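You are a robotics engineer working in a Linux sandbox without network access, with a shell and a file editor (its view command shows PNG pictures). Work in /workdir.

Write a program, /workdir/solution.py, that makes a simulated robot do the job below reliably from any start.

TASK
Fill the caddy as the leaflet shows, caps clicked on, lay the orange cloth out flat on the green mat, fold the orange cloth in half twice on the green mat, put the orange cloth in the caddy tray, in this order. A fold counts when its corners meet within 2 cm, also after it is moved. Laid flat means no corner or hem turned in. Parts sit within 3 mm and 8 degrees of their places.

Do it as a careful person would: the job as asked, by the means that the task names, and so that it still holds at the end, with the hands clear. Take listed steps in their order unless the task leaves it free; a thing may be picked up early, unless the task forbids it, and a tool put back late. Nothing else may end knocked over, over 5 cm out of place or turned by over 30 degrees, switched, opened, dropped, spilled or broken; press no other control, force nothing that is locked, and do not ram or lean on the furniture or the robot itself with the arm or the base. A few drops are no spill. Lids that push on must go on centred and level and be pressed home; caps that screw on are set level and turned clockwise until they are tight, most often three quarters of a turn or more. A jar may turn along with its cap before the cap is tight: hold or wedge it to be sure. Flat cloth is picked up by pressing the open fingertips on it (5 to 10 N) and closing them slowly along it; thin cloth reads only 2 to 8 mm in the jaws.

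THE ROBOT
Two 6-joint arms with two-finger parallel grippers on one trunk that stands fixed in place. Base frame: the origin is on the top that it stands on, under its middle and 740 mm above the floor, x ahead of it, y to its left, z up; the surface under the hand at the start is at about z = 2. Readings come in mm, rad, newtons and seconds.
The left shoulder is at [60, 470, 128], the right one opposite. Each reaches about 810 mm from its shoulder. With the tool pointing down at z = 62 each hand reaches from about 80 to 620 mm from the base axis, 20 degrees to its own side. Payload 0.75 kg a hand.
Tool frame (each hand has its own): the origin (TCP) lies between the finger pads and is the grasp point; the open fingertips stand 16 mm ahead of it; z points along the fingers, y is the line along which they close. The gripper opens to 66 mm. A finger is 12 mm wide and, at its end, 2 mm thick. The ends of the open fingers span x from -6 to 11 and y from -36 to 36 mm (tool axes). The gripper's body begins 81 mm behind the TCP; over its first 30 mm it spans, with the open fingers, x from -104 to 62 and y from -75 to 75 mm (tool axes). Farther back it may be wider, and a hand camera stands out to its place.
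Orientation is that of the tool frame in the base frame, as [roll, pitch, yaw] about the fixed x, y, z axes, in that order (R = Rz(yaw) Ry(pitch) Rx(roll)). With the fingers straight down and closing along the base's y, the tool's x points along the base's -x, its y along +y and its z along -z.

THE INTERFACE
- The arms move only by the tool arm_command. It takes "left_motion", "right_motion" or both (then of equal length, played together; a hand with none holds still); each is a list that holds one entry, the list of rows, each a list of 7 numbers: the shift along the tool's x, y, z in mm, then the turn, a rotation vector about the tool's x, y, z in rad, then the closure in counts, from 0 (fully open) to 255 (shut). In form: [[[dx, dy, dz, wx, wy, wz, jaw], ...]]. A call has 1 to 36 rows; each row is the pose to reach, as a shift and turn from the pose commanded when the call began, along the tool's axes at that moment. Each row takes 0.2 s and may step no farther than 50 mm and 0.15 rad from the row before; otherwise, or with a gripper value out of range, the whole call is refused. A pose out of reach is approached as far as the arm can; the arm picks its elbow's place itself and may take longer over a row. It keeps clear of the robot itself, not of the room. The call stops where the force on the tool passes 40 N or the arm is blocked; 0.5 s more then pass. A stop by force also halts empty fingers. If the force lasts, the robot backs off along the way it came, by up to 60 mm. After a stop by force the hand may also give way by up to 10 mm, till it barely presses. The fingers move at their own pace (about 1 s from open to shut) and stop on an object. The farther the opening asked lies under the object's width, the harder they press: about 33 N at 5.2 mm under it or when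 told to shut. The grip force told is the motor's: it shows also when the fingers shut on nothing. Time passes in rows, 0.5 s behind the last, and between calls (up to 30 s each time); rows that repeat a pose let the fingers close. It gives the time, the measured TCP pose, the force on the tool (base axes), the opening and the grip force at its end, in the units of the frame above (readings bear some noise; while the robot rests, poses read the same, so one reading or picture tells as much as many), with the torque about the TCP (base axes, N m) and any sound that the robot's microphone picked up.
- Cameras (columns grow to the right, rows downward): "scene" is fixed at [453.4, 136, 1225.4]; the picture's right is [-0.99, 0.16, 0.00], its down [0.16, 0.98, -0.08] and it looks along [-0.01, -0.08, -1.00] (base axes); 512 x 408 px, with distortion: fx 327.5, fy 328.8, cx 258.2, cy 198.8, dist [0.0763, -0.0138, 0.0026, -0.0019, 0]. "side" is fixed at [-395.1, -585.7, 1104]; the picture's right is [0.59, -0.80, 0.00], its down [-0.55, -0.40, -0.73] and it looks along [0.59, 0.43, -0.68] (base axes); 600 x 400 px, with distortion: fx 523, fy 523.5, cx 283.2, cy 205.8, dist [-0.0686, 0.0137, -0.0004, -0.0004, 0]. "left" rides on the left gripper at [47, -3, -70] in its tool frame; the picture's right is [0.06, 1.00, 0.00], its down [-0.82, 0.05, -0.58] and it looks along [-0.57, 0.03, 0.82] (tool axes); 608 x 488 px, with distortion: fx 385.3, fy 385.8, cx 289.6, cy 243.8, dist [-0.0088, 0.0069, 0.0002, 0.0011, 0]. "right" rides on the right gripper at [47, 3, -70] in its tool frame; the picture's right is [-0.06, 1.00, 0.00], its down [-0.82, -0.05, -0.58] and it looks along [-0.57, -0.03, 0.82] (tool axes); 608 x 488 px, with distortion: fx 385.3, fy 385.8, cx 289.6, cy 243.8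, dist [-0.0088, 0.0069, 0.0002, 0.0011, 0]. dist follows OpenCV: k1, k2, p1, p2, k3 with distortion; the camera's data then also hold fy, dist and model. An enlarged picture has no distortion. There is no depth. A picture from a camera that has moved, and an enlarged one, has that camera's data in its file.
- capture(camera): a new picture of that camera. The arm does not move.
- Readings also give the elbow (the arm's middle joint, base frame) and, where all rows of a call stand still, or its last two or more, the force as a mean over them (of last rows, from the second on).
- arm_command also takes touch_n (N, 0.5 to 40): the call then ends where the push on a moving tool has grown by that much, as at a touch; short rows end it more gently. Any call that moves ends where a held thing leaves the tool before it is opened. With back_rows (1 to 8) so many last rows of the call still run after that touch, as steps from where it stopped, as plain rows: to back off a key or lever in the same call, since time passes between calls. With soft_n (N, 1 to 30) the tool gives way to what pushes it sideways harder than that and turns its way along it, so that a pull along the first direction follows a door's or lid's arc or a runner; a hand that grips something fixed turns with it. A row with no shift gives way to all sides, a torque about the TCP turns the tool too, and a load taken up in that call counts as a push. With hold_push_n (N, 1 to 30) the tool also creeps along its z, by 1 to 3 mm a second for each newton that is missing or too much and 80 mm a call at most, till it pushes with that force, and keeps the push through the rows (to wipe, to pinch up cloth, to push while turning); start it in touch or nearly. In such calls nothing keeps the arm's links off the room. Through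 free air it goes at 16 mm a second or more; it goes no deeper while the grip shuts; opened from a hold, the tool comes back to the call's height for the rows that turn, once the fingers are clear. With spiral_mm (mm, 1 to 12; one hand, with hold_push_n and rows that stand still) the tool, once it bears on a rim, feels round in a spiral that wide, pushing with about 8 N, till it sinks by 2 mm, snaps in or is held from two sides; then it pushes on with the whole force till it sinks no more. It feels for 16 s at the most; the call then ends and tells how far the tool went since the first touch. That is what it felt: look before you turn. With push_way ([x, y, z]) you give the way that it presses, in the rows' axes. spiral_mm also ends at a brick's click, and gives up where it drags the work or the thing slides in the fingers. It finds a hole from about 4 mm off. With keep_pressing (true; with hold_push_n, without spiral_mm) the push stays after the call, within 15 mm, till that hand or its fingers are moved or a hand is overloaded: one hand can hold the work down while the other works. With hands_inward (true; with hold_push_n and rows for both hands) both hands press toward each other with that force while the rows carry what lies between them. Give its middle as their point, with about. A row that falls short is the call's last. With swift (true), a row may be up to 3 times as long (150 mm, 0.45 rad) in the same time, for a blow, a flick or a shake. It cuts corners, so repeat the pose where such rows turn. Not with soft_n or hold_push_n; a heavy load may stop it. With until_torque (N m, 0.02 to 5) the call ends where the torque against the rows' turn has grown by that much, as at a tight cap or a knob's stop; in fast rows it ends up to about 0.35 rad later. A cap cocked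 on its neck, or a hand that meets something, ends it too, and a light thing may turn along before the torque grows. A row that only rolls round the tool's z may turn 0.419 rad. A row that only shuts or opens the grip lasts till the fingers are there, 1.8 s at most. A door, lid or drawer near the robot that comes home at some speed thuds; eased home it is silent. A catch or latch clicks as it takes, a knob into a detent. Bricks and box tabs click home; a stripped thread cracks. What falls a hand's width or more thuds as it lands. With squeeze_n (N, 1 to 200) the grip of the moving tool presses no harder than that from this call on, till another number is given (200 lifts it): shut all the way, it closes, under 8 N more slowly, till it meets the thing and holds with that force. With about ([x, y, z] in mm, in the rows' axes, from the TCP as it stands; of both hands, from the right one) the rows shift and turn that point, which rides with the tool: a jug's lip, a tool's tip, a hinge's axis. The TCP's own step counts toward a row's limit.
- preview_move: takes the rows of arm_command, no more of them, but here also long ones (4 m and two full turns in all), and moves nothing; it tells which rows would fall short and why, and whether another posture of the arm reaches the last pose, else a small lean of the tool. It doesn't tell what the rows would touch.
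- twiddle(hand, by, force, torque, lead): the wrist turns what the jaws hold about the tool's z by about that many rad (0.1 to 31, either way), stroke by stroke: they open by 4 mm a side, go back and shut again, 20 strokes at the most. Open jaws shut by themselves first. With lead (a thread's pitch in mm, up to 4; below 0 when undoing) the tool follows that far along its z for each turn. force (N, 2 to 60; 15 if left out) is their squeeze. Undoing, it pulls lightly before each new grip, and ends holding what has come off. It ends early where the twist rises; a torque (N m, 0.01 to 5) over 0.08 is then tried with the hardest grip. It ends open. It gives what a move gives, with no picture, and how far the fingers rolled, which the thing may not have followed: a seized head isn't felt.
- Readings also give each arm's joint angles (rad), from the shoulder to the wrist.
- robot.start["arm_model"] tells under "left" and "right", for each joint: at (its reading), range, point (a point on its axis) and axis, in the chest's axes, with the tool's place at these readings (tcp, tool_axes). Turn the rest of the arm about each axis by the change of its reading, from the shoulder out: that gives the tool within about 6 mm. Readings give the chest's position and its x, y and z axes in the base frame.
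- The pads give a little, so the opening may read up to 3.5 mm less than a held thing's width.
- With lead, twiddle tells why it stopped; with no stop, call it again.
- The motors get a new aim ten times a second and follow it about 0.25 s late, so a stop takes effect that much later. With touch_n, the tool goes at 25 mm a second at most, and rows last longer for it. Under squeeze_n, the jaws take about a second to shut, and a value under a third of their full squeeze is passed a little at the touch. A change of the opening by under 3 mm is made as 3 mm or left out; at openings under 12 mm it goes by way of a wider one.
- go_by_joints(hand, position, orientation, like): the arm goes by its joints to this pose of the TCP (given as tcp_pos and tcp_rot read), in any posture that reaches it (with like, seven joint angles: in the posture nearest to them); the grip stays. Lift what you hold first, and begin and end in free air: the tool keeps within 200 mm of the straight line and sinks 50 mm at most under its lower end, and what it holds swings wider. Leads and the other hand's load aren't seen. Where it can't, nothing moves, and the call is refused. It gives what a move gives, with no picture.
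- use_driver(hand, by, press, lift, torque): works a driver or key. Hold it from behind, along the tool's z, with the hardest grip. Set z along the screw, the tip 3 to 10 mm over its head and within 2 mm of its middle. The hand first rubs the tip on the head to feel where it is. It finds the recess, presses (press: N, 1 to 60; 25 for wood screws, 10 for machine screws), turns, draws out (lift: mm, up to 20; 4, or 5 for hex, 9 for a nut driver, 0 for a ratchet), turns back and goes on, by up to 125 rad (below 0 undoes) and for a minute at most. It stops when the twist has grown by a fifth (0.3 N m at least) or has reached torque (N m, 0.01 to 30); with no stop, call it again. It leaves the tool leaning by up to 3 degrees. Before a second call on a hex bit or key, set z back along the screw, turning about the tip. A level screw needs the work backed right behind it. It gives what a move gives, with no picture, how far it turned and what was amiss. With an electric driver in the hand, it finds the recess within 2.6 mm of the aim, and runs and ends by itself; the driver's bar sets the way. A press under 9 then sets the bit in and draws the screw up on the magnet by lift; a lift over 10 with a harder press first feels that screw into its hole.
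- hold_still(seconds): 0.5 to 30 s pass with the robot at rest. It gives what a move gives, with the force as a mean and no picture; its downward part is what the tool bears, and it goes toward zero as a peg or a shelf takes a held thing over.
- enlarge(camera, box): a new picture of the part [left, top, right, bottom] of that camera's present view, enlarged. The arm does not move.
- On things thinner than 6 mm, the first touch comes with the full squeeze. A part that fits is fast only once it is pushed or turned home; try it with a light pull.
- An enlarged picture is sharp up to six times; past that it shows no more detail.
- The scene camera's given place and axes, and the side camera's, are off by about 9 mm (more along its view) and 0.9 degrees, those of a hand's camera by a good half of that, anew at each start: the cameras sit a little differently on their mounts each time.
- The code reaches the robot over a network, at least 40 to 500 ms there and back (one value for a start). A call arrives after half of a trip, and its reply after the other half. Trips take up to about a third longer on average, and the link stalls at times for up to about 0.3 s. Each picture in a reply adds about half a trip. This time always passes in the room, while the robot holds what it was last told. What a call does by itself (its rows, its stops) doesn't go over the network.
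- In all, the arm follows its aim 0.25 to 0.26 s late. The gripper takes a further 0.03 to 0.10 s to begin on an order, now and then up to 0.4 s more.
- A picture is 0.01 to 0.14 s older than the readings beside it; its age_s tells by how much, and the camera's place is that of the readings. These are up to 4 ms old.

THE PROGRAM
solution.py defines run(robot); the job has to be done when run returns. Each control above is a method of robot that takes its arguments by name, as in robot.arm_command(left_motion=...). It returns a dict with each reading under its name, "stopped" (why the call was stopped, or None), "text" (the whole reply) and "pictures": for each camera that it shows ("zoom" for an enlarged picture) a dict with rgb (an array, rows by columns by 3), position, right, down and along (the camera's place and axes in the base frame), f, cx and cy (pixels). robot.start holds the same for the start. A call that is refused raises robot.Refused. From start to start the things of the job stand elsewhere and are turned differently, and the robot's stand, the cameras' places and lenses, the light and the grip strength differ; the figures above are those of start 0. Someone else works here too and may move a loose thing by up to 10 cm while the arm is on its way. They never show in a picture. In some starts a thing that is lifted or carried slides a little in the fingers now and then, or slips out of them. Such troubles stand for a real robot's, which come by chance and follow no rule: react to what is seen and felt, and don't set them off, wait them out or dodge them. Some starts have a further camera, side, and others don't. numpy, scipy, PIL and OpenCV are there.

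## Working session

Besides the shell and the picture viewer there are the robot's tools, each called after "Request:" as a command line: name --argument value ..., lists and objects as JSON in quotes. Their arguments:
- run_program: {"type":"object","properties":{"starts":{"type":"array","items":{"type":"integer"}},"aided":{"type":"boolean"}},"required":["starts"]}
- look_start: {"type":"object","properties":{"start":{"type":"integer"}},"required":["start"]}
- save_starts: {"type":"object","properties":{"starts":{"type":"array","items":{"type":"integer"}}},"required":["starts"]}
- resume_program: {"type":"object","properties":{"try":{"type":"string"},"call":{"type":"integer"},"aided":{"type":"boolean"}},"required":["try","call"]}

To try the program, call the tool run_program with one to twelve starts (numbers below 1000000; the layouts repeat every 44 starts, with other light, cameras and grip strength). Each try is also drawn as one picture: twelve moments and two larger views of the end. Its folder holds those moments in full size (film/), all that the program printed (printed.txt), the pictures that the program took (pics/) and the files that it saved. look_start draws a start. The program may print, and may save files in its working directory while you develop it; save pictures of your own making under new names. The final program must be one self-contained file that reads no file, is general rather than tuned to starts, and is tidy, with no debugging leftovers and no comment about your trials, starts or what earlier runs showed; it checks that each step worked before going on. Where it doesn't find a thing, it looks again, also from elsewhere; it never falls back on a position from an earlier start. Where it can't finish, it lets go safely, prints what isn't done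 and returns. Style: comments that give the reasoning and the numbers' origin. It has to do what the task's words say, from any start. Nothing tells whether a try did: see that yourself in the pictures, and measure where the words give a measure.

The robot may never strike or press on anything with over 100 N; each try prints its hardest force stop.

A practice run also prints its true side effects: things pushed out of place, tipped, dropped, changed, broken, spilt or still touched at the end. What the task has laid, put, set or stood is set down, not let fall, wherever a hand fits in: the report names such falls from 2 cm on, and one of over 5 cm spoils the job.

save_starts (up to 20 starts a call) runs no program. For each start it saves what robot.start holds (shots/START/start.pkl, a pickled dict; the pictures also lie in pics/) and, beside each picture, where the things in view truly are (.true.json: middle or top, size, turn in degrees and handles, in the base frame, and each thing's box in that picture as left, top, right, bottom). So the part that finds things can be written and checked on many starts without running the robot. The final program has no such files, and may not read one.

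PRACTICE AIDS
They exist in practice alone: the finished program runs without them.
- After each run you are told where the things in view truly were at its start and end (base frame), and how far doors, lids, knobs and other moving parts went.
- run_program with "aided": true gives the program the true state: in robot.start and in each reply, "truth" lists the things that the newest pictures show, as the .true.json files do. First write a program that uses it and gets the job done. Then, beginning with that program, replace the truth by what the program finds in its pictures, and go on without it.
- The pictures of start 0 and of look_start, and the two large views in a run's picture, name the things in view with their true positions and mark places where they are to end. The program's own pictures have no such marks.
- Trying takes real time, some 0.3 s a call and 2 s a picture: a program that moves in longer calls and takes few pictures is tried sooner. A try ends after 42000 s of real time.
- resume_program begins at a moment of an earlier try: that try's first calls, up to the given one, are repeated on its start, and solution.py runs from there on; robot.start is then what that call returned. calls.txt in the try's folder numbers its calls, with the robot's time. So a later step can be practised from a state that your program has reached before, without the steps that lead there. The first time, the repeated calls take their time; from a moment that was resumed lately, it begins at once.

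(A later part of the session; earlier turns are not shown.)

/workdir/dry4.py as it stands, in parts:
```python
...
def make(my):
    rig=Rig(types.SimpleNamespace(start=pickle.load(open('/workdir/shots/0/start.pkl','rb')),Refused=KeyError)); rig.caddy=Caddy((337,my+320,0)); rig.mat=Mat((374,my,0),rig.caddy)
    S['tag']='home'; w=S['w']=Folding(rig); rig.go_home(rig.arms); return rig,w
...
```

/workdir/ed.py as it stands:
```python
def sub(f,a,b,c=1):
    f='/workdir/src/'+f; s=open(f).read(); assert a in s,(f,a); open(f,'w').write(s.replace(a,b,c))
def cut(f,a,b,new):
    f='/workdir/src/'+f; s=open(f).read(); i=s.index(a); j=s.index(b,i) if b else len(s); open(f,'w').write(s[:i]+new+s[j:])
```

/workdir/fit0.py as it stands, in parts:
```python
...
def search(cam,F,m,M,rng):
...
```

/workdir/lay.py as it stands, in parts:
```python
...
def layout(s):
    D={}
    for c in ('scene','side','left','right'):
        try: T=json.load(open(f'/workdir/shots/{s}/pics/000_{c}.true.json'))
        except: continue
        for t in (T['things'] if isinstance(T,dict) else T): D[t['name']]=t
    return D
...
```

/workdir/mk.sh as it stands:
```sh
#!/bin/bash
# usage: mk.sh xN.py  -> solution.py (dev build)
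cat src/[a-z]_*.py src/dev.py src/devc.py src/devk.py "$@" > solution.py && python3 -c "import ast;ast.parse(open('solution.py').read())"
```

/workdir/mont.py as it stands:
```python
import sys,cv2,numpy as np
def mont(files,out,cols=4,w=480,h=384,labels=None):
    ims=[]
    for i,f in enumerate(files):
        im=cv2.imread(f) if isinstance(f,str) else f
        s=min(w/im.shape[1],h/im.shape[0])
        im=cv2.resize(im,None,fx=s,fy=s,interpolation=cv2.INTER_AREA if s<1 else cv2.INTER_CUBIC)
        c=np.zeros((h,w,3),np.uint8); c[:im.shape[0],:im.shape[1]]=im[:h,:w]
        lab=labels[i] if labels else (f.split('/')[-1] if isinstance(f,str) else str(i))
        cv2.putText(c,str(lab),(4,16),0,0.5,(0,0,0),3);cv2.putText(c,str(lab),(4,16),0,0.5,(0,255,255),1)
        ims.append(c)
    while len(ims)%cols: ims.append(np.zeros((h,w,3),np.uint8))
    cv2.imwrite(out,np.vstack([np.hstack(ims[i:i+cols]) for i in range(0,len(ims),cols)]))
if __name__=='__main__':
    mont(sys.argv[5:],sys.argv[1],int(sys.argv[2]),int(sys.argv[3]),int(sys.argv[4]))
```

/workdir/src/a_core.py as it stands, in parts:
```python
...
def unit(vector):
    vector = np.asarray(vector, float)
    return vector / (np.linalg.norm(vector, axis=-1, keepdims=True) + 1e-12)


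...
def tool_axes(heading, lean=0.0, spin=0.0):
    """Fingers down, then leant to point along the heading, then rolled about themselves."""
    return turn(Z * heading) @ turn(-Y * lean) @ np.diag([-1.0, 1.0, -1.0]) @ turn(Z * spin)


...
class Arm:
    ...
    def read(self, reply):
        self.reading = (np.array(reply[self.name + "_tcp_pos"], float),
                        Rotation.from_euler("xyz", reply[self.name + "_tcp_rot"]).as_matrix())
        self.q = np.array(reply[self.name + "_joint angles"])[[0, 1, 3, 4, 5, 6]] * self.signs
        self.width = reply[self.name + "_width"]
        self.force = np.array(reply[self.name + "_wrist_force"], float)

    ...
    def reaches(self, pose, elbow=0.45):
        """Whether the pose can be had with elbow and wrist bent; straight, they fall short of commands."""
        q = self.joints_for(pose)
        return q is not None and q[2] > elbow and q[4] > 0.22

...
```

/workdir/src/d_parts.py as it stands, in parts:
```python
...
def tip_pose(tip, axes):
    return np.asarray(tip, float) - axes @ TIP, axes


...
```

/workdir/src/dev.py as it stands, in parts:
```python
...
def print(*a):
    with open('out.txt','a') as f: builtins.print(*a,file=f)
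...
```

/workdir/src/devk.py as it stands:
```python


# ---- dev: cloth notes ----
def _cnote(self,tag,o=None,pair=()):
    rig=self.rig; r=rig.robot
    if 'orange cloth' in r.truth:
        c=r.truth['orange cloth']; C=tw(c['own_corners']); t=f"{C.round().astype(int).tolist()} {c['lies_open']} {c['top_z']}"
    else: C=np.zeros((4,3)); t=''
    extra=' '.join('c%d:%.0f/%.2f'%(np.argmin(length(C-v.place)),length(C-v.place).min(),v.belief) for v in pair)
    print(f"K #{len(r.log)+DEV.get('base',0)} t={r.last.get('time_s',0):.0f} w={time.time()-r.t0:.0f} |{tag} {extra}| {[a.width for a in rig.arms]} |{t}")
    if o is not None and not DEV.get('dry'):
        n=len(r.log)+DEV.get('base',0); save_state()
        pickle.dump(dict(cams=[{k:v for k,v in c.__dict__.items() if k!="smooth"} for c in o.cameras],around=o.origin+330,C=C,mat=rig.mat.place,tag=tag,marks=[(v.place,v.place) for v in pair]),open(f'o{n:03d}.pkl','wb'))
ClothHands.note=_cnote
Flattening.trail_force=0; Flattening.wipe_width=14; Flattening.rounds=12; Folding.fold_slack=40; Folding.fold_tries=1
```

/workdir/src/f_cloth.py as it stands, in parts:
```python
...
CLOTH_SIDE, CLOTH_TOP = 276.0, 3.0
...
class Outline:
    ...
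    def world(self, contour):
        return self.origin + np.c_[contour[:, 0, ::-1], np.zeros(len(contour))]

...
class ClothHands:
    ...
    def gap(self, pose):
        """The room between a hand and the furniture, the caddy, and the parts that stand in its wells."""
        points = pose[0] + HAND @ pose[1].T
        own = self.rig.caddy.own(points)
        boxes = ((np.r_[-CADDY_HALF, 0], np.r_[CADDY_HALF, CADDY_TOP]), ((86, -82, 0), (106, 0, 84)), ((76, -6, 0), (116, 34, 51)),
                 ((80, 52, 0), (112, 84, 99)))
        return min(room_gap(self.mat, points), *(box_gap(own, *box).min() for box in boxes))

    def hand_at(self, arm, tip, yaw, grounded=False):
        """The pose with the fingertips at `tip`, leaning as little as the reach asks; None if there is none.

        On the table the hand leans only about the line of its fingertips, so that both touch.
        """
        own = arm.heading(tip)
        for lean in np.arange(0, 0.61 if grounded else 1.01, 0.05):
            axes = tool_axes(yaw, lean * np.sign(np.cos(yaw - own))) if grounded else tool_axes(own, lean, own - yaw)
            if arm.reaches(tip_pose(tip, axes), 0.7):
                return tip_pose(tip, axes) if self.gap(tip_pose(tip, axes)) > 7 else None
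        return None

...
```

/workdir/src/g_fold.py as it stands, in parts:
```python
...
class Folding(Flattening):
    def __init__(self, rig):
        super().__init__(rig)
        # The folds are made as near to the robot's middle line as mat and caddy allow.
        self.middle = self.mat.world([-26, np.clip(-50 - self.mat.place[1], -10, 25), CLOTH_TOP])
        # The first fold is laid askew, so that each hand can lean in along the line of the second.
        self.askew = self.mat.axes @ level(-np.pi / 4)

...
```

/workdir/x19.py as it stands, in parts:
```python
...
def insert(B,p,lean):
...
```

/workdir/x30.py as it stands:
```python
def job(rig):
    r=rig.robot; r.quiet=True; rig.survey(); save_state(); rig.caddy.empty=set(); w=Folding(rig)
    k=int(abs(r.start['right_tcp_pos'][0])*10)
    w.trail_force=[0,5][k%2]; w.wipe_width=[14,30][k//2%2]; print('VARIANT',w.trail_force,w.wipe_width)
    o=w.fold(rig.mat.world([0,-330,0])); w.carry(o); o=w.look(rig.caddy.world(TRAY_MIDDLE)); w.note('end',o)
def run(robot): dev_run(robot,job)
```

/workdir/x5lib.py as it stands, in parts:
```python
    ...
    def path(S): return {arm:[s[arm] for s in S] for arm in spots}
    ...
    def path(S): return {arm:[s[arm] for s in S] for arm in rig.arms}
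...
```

```bash
cd /workdir && cat > t22.py <<'EOF'
import sys; sys.argv=['a']; exec(open('/workdir/dry4.py').read().split('if len(sys.argv)==1')[0])
for my in (-40,-90,-140):
    rig,w=make(my); arm=rig.left
    for sx,sy in ((-15,25),(-25,25),(-25,10),(-25,0),(-25,-15)):
        c=rig.mat.world([sx+138,sy+138,3]); out=unit([1,1,0]); res=[]
        for d in (-22,5):
            best=(-99,)
            for yaw in np.arange(-2.4,1.0,.2):
                for lean in np.arange(0,.8,.05):
                    p=tip_pose(c+d*out,tool_axes(yaw,lean))
                    if arm.reaches(p,.7): best=max(best,(round(w.gap(p)),round(yaw,1),round(lean,2))); break
            res.append([float(b) for b in best])
        print(my,sx,sy,res)
EOF
python3 t22.py 2>&1 | head -20
```

```text
-40 -15 25 [[42.0, -0.4, 0.0], [39.0, -1.6, 0.0]]
-40 -25 25 [[36.0, -0.6, 0.0], [30.0, -0.2, 0.0]]
-40 -25 10 [[50.0, -0.6, 0.0], [41.0, -0.4, 0.0]]
-40 -25 0 [[59.0, -0.6, 0.0], [51.0, -0.4, 0.0]]
-40 -25 -15 [[70.0, -2.0, 0.0], [59.0, -1.8, 0.0]]
-90 -15 25 [[34.0, 0.6, 0.3], [32.0, -0.2, 0.1]]
-90 -25 25 [[32.0, -0.6, 0.05], [28.0, -0.2, 0.05]]
-90 -25 10 [[44.0, -0.6, 0.1], [36.0, -0.4, 0.1]]
-90 -25 0 [[51.0, 0.4, 0.35], [37.0, 0.4, 0.3]]
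-90 -25 -15 [[74.0, 0.4, 0.6], [53.0, 0.4, 0.5]]
-140 -15 25 [[26.0, 0.2, 0.5], [20.0, -1.4, 0.3]]
-140 -25 25 [[26.0, 0.2, 0.45], [21.0, 0.4, 0.65]]
-140 -25 10 [[41.0, 0.2, 0.6], [22.0, 0.2, 0.5]]
-140 -25 0 [[52.0, 0.2, 0.7], [32.0, 0.2, 0.6]]
-140 -25 -15 [[56.0, 0.0, 0.6], [37.0, -0.6, 0.35]]
```

```bash
cd /workdir && python3 - <<'EOF'
import sys; sys.path.insert(0,'/workdir')
from ed import *
sub('f_cloth.py','''            if arm.reaches(tip_pose(tip, axes), 0.7):
                return tip_pose(tip, axes) if self.gap(tip_pose(tip, axes)) > 7 else None
''','''            if arm.reaches(tip_pose(tip, axes), 0.7) and self.gap(tip_pose(tip, axes)) > 7:
                return tip_pose(tip, axes)
''')
sub('f_cloth.py','leaning as little as the reach asks; None if there is none.','leaning as little as reach and room ask; None if there is none.')
sub('g_fold.py','-10, 25), CLOTH_TOP]','-10, 15), CLOTH_TOP]')
EOF
./mk.sh x30.py && python3 dry4.py 2>&1 | head -50; python3 dry4.py rims 2>&1 | grep -v "^  WARN.*gap [3-5]$" | cut -c1-110 | head -110 > /tmp/rims.txt; grep -c . /tmp/rims.txt; grep -A0 "^  " /tmp/rims.txt | head -20;  grep -v "^  " /tmp/rims.txt | awk '$2>=24 && $2<66' | sed 's/pair //; s/^01//' | paste - - | head -30
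```

```text
-40 0 0
-40 18 0.12
  TROUBLE smooth smooth a hand has no room there
  WARN wiped 0 right [ 464. -144.   97.] elbow 0.89 pitch 1.73 step 0.12 gap 4
-40 -18 -0.12
-90 0 0
-90 18 0.12
  TROUBLE smooth smooth a hand has no room there
  WARN hang left [404.  47.  33.] elbow 0.80 pitch 0.30 step 0.16 gap 6
  WARN wiped 0 right [ 465. -169.   97.] elbow 0.98 pitch 1.73 step 0.12 gap 3
-90 -18 -0.12
  WARN hang left [404.  47.  33.] elbow 0.80 pitch 0.30 step 0.16 gap 6
-140 0 0
  WARN hang left [404.  -3.  33.] elbow 0.73 pitch 0.37 step 0.20 gap 6
-140 18 0.12
  TROUBLE smooth smooth a hand has no room there
  WARN wiped 0 right [ 464. -220.   97.] elbow 1.12 pitch 1.73 step 0.12 gap 3
-140 -18 -0.12
110
  HANDS shut 17
  HANDS taut 159 of  11
  HANDS open 13
--
  HANDS taut 171 of  20
  HANDS open 20
--
  HANDS shut 15
  HANDS taut 161 of  14
--
  HANDS shut 15
  HANDS taut 161 of  14
  HANDS open 14
--
  HANDS shut 11
  HANDS taut 145 of  11
  HANDS open 14
--
  HANDS shut 19
  HANDS taut 163 of  14
2:0/o050 28 44 c3:15/0.00 c1:3/0.52 	2:0/o069 31 117 c3:15/0.02 c0:4/0.98 
2:0/o089 45 125 c0:10/0.10 c3:5/1.00 	2:1/o057 29 20 c1:41/0.00 c3:6/0.88 
2:1/o078 43 107 c3:3/0.93 c0:2/0.05 	2:2/o049 32 61 c3:18/0.50 c2:60/0.08 
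2:2/o061 32 10 c3:15/0.14 c2:49/0.07 	2:2/o074 39 57 c1:28/0.65 c2:62/0.19 
2:2/o087 38 12 c1:17/0.00 c3:17/0.93 	2:3/o076 28 52 c3:20/0.08 c0:4/0.49 
2:3/o096 55 156 c2:4/0.97 c1:4/0.17 	2:4/o100 35 104 c3:5/0.04 c1:3/0.95 
2:4/o120 50 198 c0:2/0.79 c1:5/0.97 	2:5/o051 38 125 c1:13/0.01 c0:8/0.92 
2:5/o064 31 24 c3:24/0.00 c0:26/0.36 	2:5/o083 36 131 c2:5/0.92 c1:13/0.23 
2:5/o103 56 113 c3:27/0.12 c2:25/0.95 	2:5/o122 58 167 c3:17/0.68 c0:41/0.92 
3:0/o051 34 100 c3:3/0.07 c2:9/0.82 	3:1/o051 29 127 c1:22/0.07 c0:9/1.00 
3:1/o068 34 194 c2:3/0.97 c3:4/0.89 	3:1/o084 32 80 c2:3/0.98 c3:13/0.06 
3:1/o100 31 66 c1:28/0.22 c3:30/0.49 	3:1/o118 59 224 c1:3/0.96 c0:4/0.93 
3:2/o051 33 70 c1:59/0.80 c3:6/0.83 	3:2/o068 40 219 c2:3/0.94 c3:4/0.89 
3:3/o051 33 76 c1:53/0.30 c3:5/0.79 	3:3/o068 43 184 c2:3/0.97 c3:4/0.80 
3:3/o101 61 153 c3:4/0.95 c2:3/0.57 	3:4/o051 29 86 c3:23/0.00 c2:7/0.72 
3:4/o065 28 97 c3:3/0.98 c1:32/0.04 	3:5/o051 29 47 c1:51/0.02 c3:3/0.90 
3:5/o068 35 158 c1:3/0.96 c3:0/0.24 	3:5/o079 35 138 c1:4/0.93 c2:3/0.96 
3:5/o097 60 130 c1:3/0.99 c0:25/0.18 	
```

```bash
cd /workdir && python3 - <<'EOF'
from lay import layout
print({s:int(layout(s)['green mat']['top'][1]) for s in range(44)})
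EOF
```

```text
{0: -40, 1: -40, 2: -40, 3: -40, 4: -40, 5: -40, 6: -40, 7: -40, 8: -40, 9: -40, 10: -90, 11: -40, 12: -40, 13: -40, 14: -40, 15: -40, 16: -40, 17: -40, 18: -40, 19: -40, 20: -40, 21: -40, 22: -40, 23: -40, 24: -40, 25: -40, 26: -90, 27: -40, 28: -40, 29: -40, 30: -40, 31: -40, 32: -40, 33: -90, 34: -40, 35: -90, 36: -40, 37: -40, 38: -140, 39: -40, 40: -40, 41: -40, 42: -40, 43: -40}
```

Request:
run_program --starts '[12,14,15,17,18,19,20,22]' --aided true

```text
start 12: the program ran to its end; ended at 532 s after 337 calls; force stops 0; side effects: none; picture: runs/036_start12/film.png
truly, at the start (base frame, mm): screen spray middle [616.0, 227.0, 45.0], turned 159.0 degrees; putty pot middle [511.0, 449.0, 22.0], turned -47.0 degrees; red dust brush middle [582.0, 305.0, 39.0], turned -69.0 degrees; yellow swab tube middle [664.0, 218.0, 35.0], turned -93.0 degrees; teal spray cap middle [691.0, 88.0, 13.0], turned 166.0 degrees; purple pot cap middle [677.0, 414.0, 5.0], turned -131.0 degrees; black tube cap middle [516.0, 287.0, 7.0], turned -22.0 degrees; orange cloth middle [324.0, -394.0, 20.0], its own corners [[300.0, -422.0, 1.0], [392.0, -484.0, 1.0], [326.0, -466.0, 33.0], [297.0, -273.0, 17.0]], 26% lying open; green mat top [374.0, -40.0, 2.0], turned -90.0 degrees; caddy tray top [306.0, 280.0, 4.0], turned -90.0 degrees; charging lead plug middle [246.0, 602.0, 4.0], turned 0.0 degrees; charging lead plug middle [282.0, 602.0, 4.0], turned 0.0 degrees; charging lead plug middle [204.0, 602.0, 4.0], turned 0.0 degrees; charging lead plug middle [324.0, 602.0, 4.0], turned 0.0 degrees; green mended phone middle [467.0, 675.0, 77.0], turned -90.0 degrees; charging lead plug middle [360.0, 602.0, 4.0], turned 0.0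 degrees
truly, at the end (base frame, mm): screen spray middle [616.0, 227.0, 45.0], turned 159.0 degrees; putty pot middle [511.0, 449.0, 22.0], turned -47.0 degrees; red dust brush middle [582.0, 305.0, 39.0], turned -69.0 degrees; yellow swab tube middle [664.0, 218.0, 35.0], turned -93.0 degrees; teal spray cap middle [691.0, 88.0, 13.0], turned 166.0 degrees; purple pot cap middle [677.0, 414.0, 5.0], turned -131.0 degrees; black tube cap middle [516.0, 287.0, 7.0], turned -22.0 degrees; orange cloth middle [352.0, -14.0, 7.0], its own corners [[222.0, -147.0, 3.0], [241.0, 96.0, 3.0], [463.0, 131.0, 3.0], [494.0, -139.0, 7.0]], 88% lying open; green mat top [374.0, -40.0, 2.0], turned -90.0 degrees; caddy tray top [306.0, 280.0, 4.0], turned -90.0 degrees; care caddy middle [337.0, 280.0, 12.0], turned -90.0 degrees; white charging lead middle [225.0, 494.0, 2.0]; white charging lead middle [303.0, 494.0, 2.0]; caddy leaflet middle [646.0, -285.0, 133.0], turned -90.0 degrees; white charging lead middle [381.0, 494.0, 2.0]

start 14: the program ran to its end; ended at 604 s after 346 calls; force stops 0; side effects: none; picture: runs/036_start14/film.png
truly, at the start (base frame, mm): screen spray middle [506.0, 259.0, 45.0], turned -78.0 degrees; putty pot middle [670.0, 296.0, 22.0], turned 136.0 degrees; red dust brush middle [524.0, 202.0, 39.0], turned -87.0 degrees; yellow swab tube middle [524.0, 508.0, 35.0], turned 11.0 degrees; teal spray cap middle [695.0, 86.0, 13.0], turned -30.0 degrees; purple pot cap middle [565.0, 392.0, 5.0], turned 52.0 degrees; black tube cap middle [594.0, 86.0, 7.0], turned 19.0 degrees; orange cloth middle [421.0, -372.0, 23.0], its own corners [[379.0, -409.0, 1.0], [418.0, -478.0, 1.0], [376.0, -410.0, 45.0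], [470.0, -321.0, 1.0]], 19% lying open; green mat top [374.0, -40.0, 2.0], turned -90.0 degrees; caddy tray top [306.0, 280.0, 4.0], turned -90.0 degrees; yellow mended phone middle [467.0, 755.0, 77.0], turned -90.0 degrees; green mended phone middle [467.0, 675.0, 77.0], turned -90.0 degrees; test charger middle [345.0, 795.0, 19.0], turned -90.0 degrees; blue mended phone middle [467.0, 835.0, 77.0], turned -90.0 degrees; black mended phone middle [467.0, 595.0, 77.0], turned -90.0 degrees; charging lead plug middle [324.0, 602.0, 4.0], turned 0.0 degrees
truly, at the end (base frame, mm): screen spray middle [506.0, 259.0, 45.0], turned -78.0 degrees; putty pot middle [670.0, 296.0, 22.0], turned 136.0 degrees; red dust brush middle [524.0, 202.0, 39.0], turned -87.0 degrees; yellow swab tube middle [524.0, 508.0, 35.0], turned 11.0 degrees; teal spray cap middle [695.0, 86.0, 13.0], turned -30.0 degrees; purple pot cap middle [565.0, 392.0, 5.0], turned 52.0 degrees; black tube cap middle [594.0, 86.0, 7.0], turned 19.0 degrees; orange cloth middle [309.0, 253.0, 11.0], its own corners [[327.0, 145.0, 3.0], [335.0, 152.0, 3.0], [247.0, 216.0, 12.0], [240.0, 207.0, 11.0]], 32% lying open; green mat top [374.0, -40.0, 2.0], turned -90.0 degrees; caddy tray top [306.0, 284.0, 4.0], turned -91.0 degrees; white charging lead middle [225.0, 494.0, 2.0]; white charging lead middle [303.0, 494.0, 2.0]; care caddy middle [337.0, 284.0, 12.0], turned -91.0 degrees; charging lead plug middle [204.0, 602.0, 4.0], turned 0.0 degrees; white charging lead middle [381.0, 494.0, 2.0]; charging lead plug middle [246.0, 602.0, 4.0], turned 0.0 degrees

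start 15: the program ran to its end; ended at 462 s after 305 calls; force stops 1, the hardest at 40 N; side effects: none; picture: runs/036_start15/film.png
truly, at the start (base frame, mm): screen spray middle [578.0, 92.0, 45.0], turned 50.0 degrees; putty pot middle [630.0, 370.0, 22.0], turned 5.0 degrees; red dust brush middle [497.0, 315.0, 39.0], turned -67.0 degrees; yellow swab tube middle [506.0, 264.0, 35.0], turned -125.0 degrees; teal spray cap middle [663.0, 233.0, 13.0], turned -99.0 degrees; purple pot cap middle [597.0, 161.0, 5.0], turned -39.0 degrees; black tube cap middle [570.0, 430.0, 7.0], turned 157.0 degrees; orange cloth middle [320.0, -345.0, 23.0], its own corners [[280.0, -355.0, 3.0], [343.0, -451.0, 1.0], [304.0, -414.0, 29.0], [266.0, -256.0, 1.0]], 24% lying open; green mat top [374.0, -40.0, 2.0], turned -90.0 degrees; caddy tray top [306.0, 280.0, 4.0], turned -90.0 degrees; test charger middle [345.0, 795.0, 19.0], turned -90.0 degrees; yellow mended phone middle [467.0, 755.0, 77.0], turned -90.0 degrees; green mended phone middle [467.0, 675.0, 77.0], turned -90.0 degrees; blue mended phone middle [467.0, 835.0, 77.0], turned -90.0 degrees; charging lead plug middle [282.0, 602.0, 4.0], turned 0.0 degrees; charging lead plug middle [324.0, 602.0, 4.0], turned 0.0 degrees
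truly, at the end (base frame, mm): screen spray middle [578.0, 92.0, 45.0], turned 50.0 degrees; putty pot middle [630.0, 370.0, 22.0], turned 5.0 degrees; red dust brush middle [497.0, 315.0, 39.0], turned -67.0 degrees; yellow swab tube middle [506.0, 264.0, 35.0], turned -125.0 degrees; teal spray cap middle [663.0, 233.0, 13.0], turned -99.0 degrees; purple pot cap middle [597.0, 161.0, 5.0], turned -39.0 degrees; black tube cap middle [570.0, 430.0, 7.0], turned 157.0 degrees; orange cloth middle [364.0, -21.0, 6.0], its own corners [[481.0, 128.0, 3.0], [479.0, -139.0, 20.0], [254.0, -172.0, 3.0], [220.0, 93.0, 3.0]], 90% lying open; green mat top [374.0, -40.0, 2.0], turned -90.0 degrees; caddy tray top [306.0, 280.0, 4.0], turned -90.0 degrees; care caddy middle [337.0, 280.0, 12.0], turned -90.0 degrees; caddy leaflet middle [646.0, -283.0, 133.0], turned -90.0 degrees; white charging lead middle [381.0, 494.0, 2.0]; white charging lead middle [303.0, 494.0, 2.0]

start 17: the program ran to its end; ended at 357 s after 205 calls; force stops 0; side effects: none; picture: runs/036_start17/film.png
truly, at the start (base frame, mm): screen spray middle [661.0, 227.0, 45.0], turned -138.0 degrees; putty pot middle [469.0, 432.0, 22.0], turned 103.0 degrees; red dust brush middle [622.0, 286.0, 39.0], turned -116.0 degrees; yellow swab tube middle [684.0, 315.0, 35.0], turned 174.0 degrees; teal spray cap middle [629.0, -5.0, 13.0], turned -138.0 degrees; purple pot cap middle [544.0, 409.0, 5.0], turned -68.0 degrees; black tube cap middle [512.0, 223.0, 7.0], turned -170.0 degrees; orange cloth middle [299.0, -368.0, 21.0], its own corners [[281.0, -396.0, 1.0], [370.0, -448.0, 1.0], [298.0, -438.0, 25.0], [308.0, -289.0, 2.0]], 20% lying open; green mat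 top [374.0, -40.0, 2.0], turned -90.0 degrees; caddy tray top [306.0, 280.0, 4.0], turned -90.0 degrees; test charger middle [345.0, 795.0, 19.0], turned -90.0 degrees; yellow mended phone middle [467.0, 755.0, 77.0], turned -90.0 degrees; green mended phone middle [467.0, 675.0, 77.0], turned -90.0 degrees; blue mended phone middle [467.0, 835.0, 77.0], turned -90.0 degrees; charging lead plug middle [324.0, 602.0, 4.0], turned 0.0 degrees; charging lead plug middle [282.0, 602.0, 4.0], turned 0.0 degrees
truly, at the end (base frame, mm): screen spray middle [661.0, 227.0, 45.0], turned -138.0 degrees; putty pot middle [469.0, 432.0, 22.0], turned 103.0 degrees; red dust brush middle [622.0, 286.0, 39.0], turned -116.0 degrees; yellow swab tube middle [684.0, 315.0, 35.0], turned 174.0 degrees; teal spray cap middle [629.0, -5.0, 13.0], turned -138.0 degrees; purple pot cap middle [544.0, 409.0, 5.0], turned -68.0 degrees; black tube cap middle [512.0, 223.0, 7.0], turned -170.0 degrees; orange cloth middle [368.0, -16.0, 6.0], its own corners [[502.0, -135.0, 3.0], [470.0, 88.0, 3.0], [220.0, 104.0, 3.0], [287.0, -135.0, 3.0]], 79% lying open; green mat top [374.0, -40.0, 2.0], turned -90.0 degrees; caddy tray top [306.0, 280.0, 4.0], turned -90.0 degrees; white charging lead middle [303.0, 494.0, 2.0]; white charging lead middle [225.0, 494.0, 2.0]; care caddy middle [337.0, 280.0, 12.0], turned -90.0 degrees; white charging lead middle [381.0, 494.0, 2.0]; black mended phone middle [467.0, 595.0, 77.0], turned -90.0 degrees; charging lead plug middle [324.0, 602.0, 4.0], turned 0.0 degrees

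start 18: the program ran to its end; ended at 429 s after 271 calls; force stops 0; side effects: none; picture: runs/036_start18/film.png
truly, at the start (base frame, mm): screen spray middle [642.0, 363.0, 45.0], turned -150.0 degrees; putty pot middle [633.0, 48.0, 22.0], turned 172.0 degrees; red dust brush middle [665.0, 168.0, 39.0], turned -104.0 degrees; yellow swab tube middle [502.0, 368.0, 35.0], turned -137.0 degrees; teal spray cap middle [634.0, 217.0, 13.0], turned 37.0 degrees; purple pot cap middle [566.0, 214.0, 5.0], turned -71.0 degrees; black tube cap middle [555.0, 462.0, 7.0], turned -114.0 degrees; orange cloth middle [299.0, -410.0, 18.0], its own corners [[283.0, -428.0, 1.0], [370.0, -475.0, 1.0], [302.0, -476.0, 8.0], [324.0, -336.0, 3.0]], 19% lying open; green mat top [374.0, -40.0, 2.0], turned -90.0 degrees; caddy tray top [306.0, 280.0, 4.0], turned -90.0 degrees; test charger middle [345.0, 795.0, 19.0], turned -90.0 degrees; yellow mended phone middle [467.0, 755.0, 77.0], turned -90.0 degrees; green mended phone middle [467.0, 675.0, 77.0], turned -90.0 degrees; blue mended phone middle [467.0, 835.0, 77.0], turned -90.0 degrees; charging lead plug middle [282.0, 602.0, 4.0], turned 0.0 degrees; charging lead plug middle [324.0, 602.0, 4.0], turned 0.0 degrees
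truly, at the end (base frame, mm): screen spray middle [642.0, 363.0, 45.0], turned -150.0 degrees; putty pot middle [633.0, 48.0, 22.0], turned 172.0 degrees; red dust brush middle [665.0, 168.0, 39.0], turned -104.0 degrees; yellow swab tube middle [502.0, 368.0, 35.0], turned -137.0 degrees; teal spray cap middle [634.0, 217.0, 13.0], turned 37.0 degrees; purple pot cap middle [566.0, 214.0, 5.0], turned -71.0 degrees; black tube cap middle [555.0, 462.0, 7.0], turned -114.0 degrees; orange cloth middle [351.0, -12.0, 10.0], its own corners [[462.0, -113.0, 3.0], [471.0, 108.0, 3.0], [208.0, 98.0, 7.0], [247.0, -119.0, 11.0]], 74% lying open; green mat top [374.0, -40.0, 2.0], turned -90.0 degrees; caddy tray top [306.0, 280.0, 4.0], turned -90.0 degrees; care caddy middle [337.0, 280.0, 12.0], turned -90.0 degrees; white charging lead middle [225.0, 494.0, 2.0]; white charging lead middle [303.0, 494.0, 2.0]; white charging lead middle [381.0, 494.0, 2.0]

start 19: the program ran to its end; ended at 410 s after 260 calls; force stops 0; side effects: none; picture: runs/036_start19/film.png
truly, at the start (base frame, mm): screen spray middle [699.0, 282.0, 45.0], turned 176.0 degrees; putty pot middle [658.0, 363.0, 22.0], turned -29.0 degrees; red dust brush middle [547.0, 263.0, 39.0], turned -75.0 degrees; yellow swab tube middle [508.0, 252.0, 35.0], turned -173.0 degrees; teal spray cap middle [502.0, 379.0, 13.0], turned 120.0 degrees; purple pot cap middle [485.0, 478.0, 5.0], turned -19.0 degrees; black tube cap middle [686.0, 82.0, 7.0], turned 86.0 degrees; orange cloth middle [356.0, -383.0, 25.0], its own corners [[330.0, -424.0, 1.0], [412.0, -464.0, 1.0], [356.0, -461.0, 21.0], [365.0, -308.0, 1.0]], 20% lying open; green mat top [374.0, -40.0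, 2.0], turned -90.0 degrees; caddy tray top [306.0, 280.0, 4.0], turned -90.0 degrees; test charger middle [345.0, 795.0, 19.0], turned -90.0 degrees; yellow mended phone middle [467.0, 755.0, 77.0], turned -90.0 degrees; green mended phone middle [467.0, 675.0, 77.0], turned -90.0 degrees; blue mended phone middle [467.0, 835.0, 77.0], turned -90.0 degrees; charging lead plug middle [282.0, 602.0, 4.0], turned 0.0 degrees; charging lead plug middle [324.0, 602.0, 4.0], turned 0.0 degrees
truly, at the end (base frame, mm): screen spray middle [699.0, 282.0, 45.0], turned 176.0 degrees; putty pot middle [658.0, 363.0, 22.0], turned -29.0 degrees; red dust brush middle [547.0, 263.0, 39.0], turned -75.0 degrees; yellow swab tube middle [508.0, 252.0, 35.0], turned -173.0 degrees; teal spray cap middle [502.0, 379.0, 13.0], turned 120.0 degrees; purple pot cap middle [485.0, 478.0, 5.0], turned -19.0 degrees; black tube cap middle [686.0, 82.0, 7.0], turned 86.0 degrees; orange cloth middle [310.0, 246.0, 12.0], its own corners [[224.0, 233.0, 5.0], [228.0, 213.0, 5.0], [349.0, 128.0, 3.0], [359.0, 139.0, 3.0]], 34% lying open; green mat top [374.0, -40.0, 2.0], turned -90.0 degrees; caddy tray top [306.0, 285.0, 4.0], turned -91.0 degrees; white charging lead middle [225.0, 494.0, 2.0]; white charging lead middle [303.0, 494.0, 2.0]; care caddy middle [337.0, 285.0, 12.0], turned -91.0 degrees; charging lead plug middle [204.0, 602.0, 4.0], turned 0.0 degrees; white charging lead middle [381.0, 494.0, 2.0]; charging lead plug middle [246.0, 602.0, 4.0], turned 0.0 degrees

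start 20: the program ran to its end; ended at 503 s after 318 calls; force stops 0; side effects: none; picture: runs/036_start20/film.png
truly, at the start (base frame, mm): screen spray middle [635.0, 235.0, 45.0], turned -35.0 degrees; putty pot middle [658.0, 302.0, 22.0], turned -33.0 degrees; red dust brush middle [555.0, 322.0, 39.0], turned -58.0 degrees; yellow swab tube middle [471.0, 419.0, 35.0], turned 157.0 degrees; teal spray cap middle [544.0, 216.0, 13.0], turned -12.0 degrees; purple pot cap middle [666.0, 93.0, 5.0], turned -29.0 degrees; black tube cap middle [563.0, 284.0, 7.0], turned -178.0 degrees; orange cloth middle [346.0, -404.0, 20.0], its own corners [[310.0, -421.0, 1.0], [348.0, -499.0, 6.0], [289.0, -448.0, 31.0], [401.0, -313.0, 1.0]], 21% lying open; green mat top [374.0, -40.0, 2.0], turned -90.0 degrees; caddy tray top [306.0, 280.0, 4.0], turned -90.0 degrees; test charger middle [345.0, 795.0, 19.0], turned -90.0 degrees; yellow mended phone middle [467.0, 755.0, 77.0], turned -90.0 degrees; green mended phone middle [467.0, 675.0, 77.0], turned -90.0 degrees; blue mended phone middle [467.0, 835.0, 77.0], turned -90.0 degrees; charging lead plug middle [282.0, 602.0, 4.0], turned 0.0 degrees; charging lead plug middle [324.0, 602.0, 4.0], turned 0.0 degrees
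truly, at the end (base frame, mm): screen spray middle [635.0, 235.0, 45.0], turned -35.0 degrees; putty pot middle [658.0, 302.0, 22.0], turned -33.0 degrees; red dust brush middle [555.0, 322.0, 39.0], turned -58.0 degrees; yellow swab tube middle [471.0, 419.0, 35.0], turned 157.0 degrees; teal spray cap middle [544.0, 216.0, 13.0], turned -12.0 degrees; purple pot cap middle [666.0, 93.0, 5.0], turned -29.0 degrees; black tube cap middle [563.0, 284.0, 7.0], turned -178.0 degrees; orange cloth middle [357.0, -17.0, 5.0], its own corners [[221.0, 114.0, 3.0], [483.0, 112.0, 18.0], [479.0, -113.0, 3.0], [225.0, -152.0, 7.0]], 93% lying open; green mat top [374.0, -40.0, 2.0], turned -90.0 degrees; caddy tray top [306.0, 280.0, 4.0], turned -90.0 degrees; care caddy middle [337.0, 280.0, 12.0], turned -90.0 degrees; white charging lead middle [225.0, 494.0, 2.0]; white charging lead middle [303.0, 494.0, 2.0]; caddy leaflet middle [646.0, -285.0, 133.0], turned -90.0 degrees; white charging lead middle [381.0, 494.0, 2.0]

start 22: the program ran to its end; ended at 595 s after 351 calls; force stops 0; side effects: none; picture: runs/036_start22/film.png
truly, at the start (base frame, mm): screen spray middle [578.0, 436.0, 45.0], turned 147.0 degrees; putty pot middle [495.0, 419.0, 22.0], turned -105.0 degrees; red dust brush middle [691.0, 193.0, 39.0], turned -90.0 degrees; yellow swab tube middle [664.0, 59.0, 35.0], turned 82.0 degrees; teal spray cap middle [680.0, 261.0, 13.0], turned -9.0 degrees; purple pot cap middle [534.0, 332.0, 5.0], turned -100.0 degrees; black tube cap middle [606.0, 118.0, 7.0], turned -120.0 degrees; orange cloth middle [316.0, -370.0, 20.0], its own corners [[283.0, -399.0, 1.0], [365.0, -457.0, 1.0], [299.0, -436.0, 21.0],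 [313.0, -280.0, 1.0]], 20% lying open; green mat top [374.0, -40.0, 2.0], turned -90.0 degrees; caddy tray top [306.0, 280.0, 4.0], turned -90.0 degrees; test charger middle [345.0, 795.0, 19.0], turned -90.0 degrees; yellow mended phone middle [467.0, 755.0, 77.0], turned -90.0 degrees; green mended phone middle [467.0, 675.0, 77.0], turned -90.0 degrees; blue mended phone middle [467.0, 835.0, 77.0], turned -90.0 degrees; charging lead plug middle [324.0, 602.0, 4.0], turned 0.0 degrees; charging lead plug middle [282.0, 602.0, 4.0], turned 0.0 degrees
truly, at the end (base frame, mm): screen spray middle [578.0, 436.0, 45.0], turned 147.0 degrees; putty pot middle [495.0, 419.0, 22.0], turned -105.0 degrees; red dust brush middle [691.0, 193.0, 39.0], turned -90.0 degrees; yellow swab tube middle [664.0, 59.0, 35.0], turned 82.0 degrees; teal spray cap middle [680.0, 261.0, 13.0], turned -9.0 degrees; purple pot cap middle [534.0, 332.0, 5.0], turned -100.0 degrees; black tube cap middle [606.0, 118.0, 7.0], turned -120.0 degrees; orange cloth middle [310.0, 255.0, 11.0], its own corners [[242.0, 231.0, 5.0], [246.0, 214.0, 8.0], [346.0, 141.0, 9.0], [357.0, 153.0, 9.0]], 33% lying open; green mat top [374.0, -40.0, 2.0], turned -90.0 degrees; caddy tray top [306.0, 281.0, 4.0], turned -90.0 degrees; white charging lead middle [225.0, 494.0, 2.0]; white charging lead middle [303.0, 494.0, 2.0]; care caddy middle [337.0, 281.0, 12.0], turned -90.0 degrees; charging lead plug middle [204.0, 602.0, 4.0], turned 0.0 degrees; white charging lead middle [381.0, 494.0, 2.0]; charging lead plug middle [246.0, 602.0, 4.0], turned 0.0 degrees
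```

```bash
cd /workdir && cat > kl.py <<'EOF'
"""compact cloth log: kl.py RUN starts|all [tags regex]"""
import sys,re,glob,ast,numpy as np
run=sys.argv[1]; S=sys.argv[2].split(',') if sys.argv[2]!='all' else sorted((d.split('start')[1] for d in glob.glob(f'runs/{run}_start*')),key=int); pat=sys.argv[3] if len(sys.argv)>3 else None
for s in S:
    out=[]
    for l in open(f'runs/{run}_start{s}/out.txt'):
        if l.startswith('K '):
            h,tag,wd,t=l.rstrip().split('|'); tag=tag.strip(); n=h.split()[1]
            C=np.array(ast.literal_eval(t[:t.rindex(']')+1])) if t else None; op=t.split()[-2] if t else ''
            if pat:
                if re.search(pat,tag): out.append(f'\n  {n} {tag} {wd.strip()} {t.replace(" ","").replace("]]","]] ")}')
            elif tag.startswith('square'): out.append(f' {n}[{tag.split()[1][:4]}/{op}]')
            elif tag.startswith('pair'): out.append(' P('+' '.join(x.split('/')[0] for x in tag.split()[2:])+')')
            elif tag.startswith('taut'): out.append('t'+tag.split()[1]+'/'+tag.split()[3])
            elif tag.startswith('setback'): out.append(' !'+tag[8:40])
            elif tag in('shut','pinch'): out.append('x' if '0.0' in wd.replace(' ','').strip('[]').split(',') else '.')
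            elif tag.startswith('box'): out.append(f' {tag}')
            elif tag in('trail','smooth','flat','end'): out.append(' '+tag.upper())
        elif re.match(r'VARIANT|\w*(Error|Trouble|Setback|Refused)',l): out.append(' '+l.strip()[:90])
    print(s,''.join(out))
EOF
python3 kl.py 036 all | head -30
```

```text
12  VARIANT 5 14 #38[0.20/0.26] TRAILxxx !the pinch missed the cloth #76[0.23/0.27] TRAIL. #93[0.41/0.44] P(c1:16 c3:3)x.t208/200 #127[0.51/0.54] P(c2:3 c3:2).t176/179 #148[0.91/0.92] SMOOTH #173[0.92/0.92] P(c1:0 c0:2).t183/178 #197[0.95/0.97] SMOOTH #224[0.94/0.94] P(c2:0 c3:4). !a move was stopped: stopped in r #244[0.91/0.92] SMOOTH #271[0.94/0.94] P(c2:8 c3:3).t183/182 #292[0.92/0.93] SMOOTH #319[0.95/0.97] P(c1:2 c0:3).t187/185
14  VARIANT 5 14 #38[0.16/0.19] TRAIL. #55[0.35/0.38] P(c1:34 c3:2).t192/193 #76[0.25/0.25] TRAIL. #95[0.49/0.52] P(c0:2 c1:23) !the cloth is not where it was #108[0.49/0.52] P(c0:3 c1:12).t151/141 #129[0.79/0.81] P(c3:3 c2:3).t184/180 #148[0.95/0.97] SMOOTH #177[0.94/0.96] P(c0:3 c1:14).t191/187 #199[0.96/0.98] SMOOTH #225[0.95/0.95] P(c0:1 c3:2).t198/195 #248[0.93/0.95] SMOOTH #276[0.98/0.99] FLAT. box [136. 283.] fill 0.957 hidden 0.. box [151. 137.] fill 0.924 hidden 0 END
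15  VARIANT 0 14 #38[0.20/0.24] TRAIL. #54[0.57/0.59] P(c1:44 c2:5).t161/160 #76[0.64/0.65] P(c1:34 c0:52).t177/172 #103[0.62/0.65] P(c1:28 c0:58).t181/174 #128[0.67/0.7] P(c1:58 c0:55) !a move was stopped: stopped in r #146[0.65/0.67] P(c1:10 c0:59).t166/154 #170[0.58/0.61] P(c1:9 c2:18)x !a move was stopped: stopped in r #190[0.57/0.6] P(c1:10 c0:64).t158/149 #211[0.57/0.59] P(c1:7 c2:20).t152/129 #234[0.74/0.76] P(c3:3 c2:6).t182/183 #260[0.95/0.97] SMOOTH #287[0.95/0.95] P(c0:1 c1:41).t183/185
17  VARIANT 5 30 #38[0.17/0.2] TRAIL. #56[0.35/0.37] P(c3:87 c0:3).t185/180 #77[0.49/0.51] P(c1:6 c0:2).t179/179 #100[0.77/0.79] P(c2:3 c1:22) !the cloth is not where it was #112[0.77/0.79] P(c2:3 c1:23) !the cloth is not where it was #124[0.77/0.79] P(c2:3 c1:24) !the cloth is not where it was #136[0.77/0.79] P(c2:2 c1:24) !the cloth is not where it was #148[0.77/0.79] P(c2:3 c1:23) !the cloth is not where it was #160[0.77/0.79] P(c2:3 c1:24) !the cloth is not where it was #172[0.77/0.79] P(c2:3 c1:25) !the cloth is not where it was #184[0.77/0.79] P(c2:3 c1:24) !the cloth is not where it was #196[0.77/0.79] P(c2:3 c1:24) !the cloth is not where it was
18  VARIANT 0 30 #38[0.17/0.19] TRAIL. #56[0.28/0.3] TRAIL. #73[0.44/0.46] P(c3:38 c2:89)x !a move was stopped: stopped in r #92[0.42/0.44] P(c3:8 c1:3).t247/242 #116[0.44/0.48] P(c3:13 c2:83).t195/192 #138[0.64/0.65] P(c3:9 c0:5).t176/177 #162[0.68/0.69] P(c1:5 c0:4) !the cloth is not where it was #175[0.68/0.69] P(c3:30 c0:4).t181/174 #196[0.73/0.74] P(c1:39 c0:2).t177/180 #220[0.84/0.86] P(c2:3 c3:29).t160/156 #241[0.75/0.77] P(c2:5 c1:12) !the cloth is not where it was #253[0.76/0.77] P(c2:5 c3:29).t155/149
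19  VARIANT 5 14 #38[0.16/0.2] TRAIL. #56[0.46/0.48] P(c1:21 c2:95).t183/177 #80[0.56/0.59] P(c2:1 c3:4).t174/173 #102[0.88/0.9] SMOOTH #129[0.91/0.92] P(c2:1 c1:3).t195/192 #152[0.94/0.94] SMOOTH #182[0.96/0.99] FLAT. box [134. 281.] fill 0.961 hidden 0.. box [156. 142.] fill 0.903 hidden 0 END
20  VARIANT 0 14 #38[0.19/0.21] TRAIL. #56[0.40/0.42] P(c3:66 c0:77).t157/154 #80[0.40/0.43] P(c3:4 c1:13)x.t173/176 #110[0.37/0.39] P(c3:68 c0:11).t179/172 #134[0.39/0.43] P(c3:7 c0:2)x.t160/157 #168[0.38/0.41] P(c3:107 c0:2).t166/165 #193[0.30/0.33] TRAIL. #211[0.49/0.52] P(c1:33 c0:5).t174/172 #237[0.84/0.86] P(c3:8 c0:2) !the cloth is not where it was #250[0.85/0.86] P(c2:32 c3:8).t185/181 #271[0.87/0.87] SMOOTH #299[0.87/0.88] P(c0:2 c3:4).t188/188
22  VARIANT 0 14 #38[0.16/0.2] TRAIL. #58[0.38/0.42] P(c1:43 c3:1).t215/212 #83[0.47/0.5] P(c2:2 c3:2).t178/179 #104[0.91/0.93] SMOOTH #130[0.93/0.94] P(c2:1 c1:4).t195/191 #153[0.89/0.9] SMOOTH #183[0.97/0.99] P(c2:3 c3:1) !the cloth is not where it was #198[0.97/0.99] SMOOTH #224[0.97/0.98] P(c3:1 c0:14).t199/193 #245[0.92/0.93] SMOOTH #274[0.98/0.99] FLAT. box [129. 278.] fill 0.934 hidden 0.. box [148. 162.] fill 0.838 hidden 0 END
```

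```bash
cd /workdir && COLS=10 SKIP=1 W=195 python3 plan.py 036 12 14 15 18 20 22 2>&1 | head; grep -h "TEXT" runs/036_start*/out.txt | cut -c1-200 | head
```

```text
     #235 TEXT stopped in row 3 (right hand): the held thing left the tool; the commanded pose is now the measured one
     #138 TEXT stopped in row 6 (left hand): the force on the tool passed its limit at 40 N (the readings are from after the stop) (hand on the other arm); the commanded pose 
     #181 TEXT stopped in row 2 (left hand): the held thing left the tool; the commanded pose is now the measured one
     #84 TEXT stopped in row 2 (left hand): the held thing left the tool; the commanded pose is now the measured one
```

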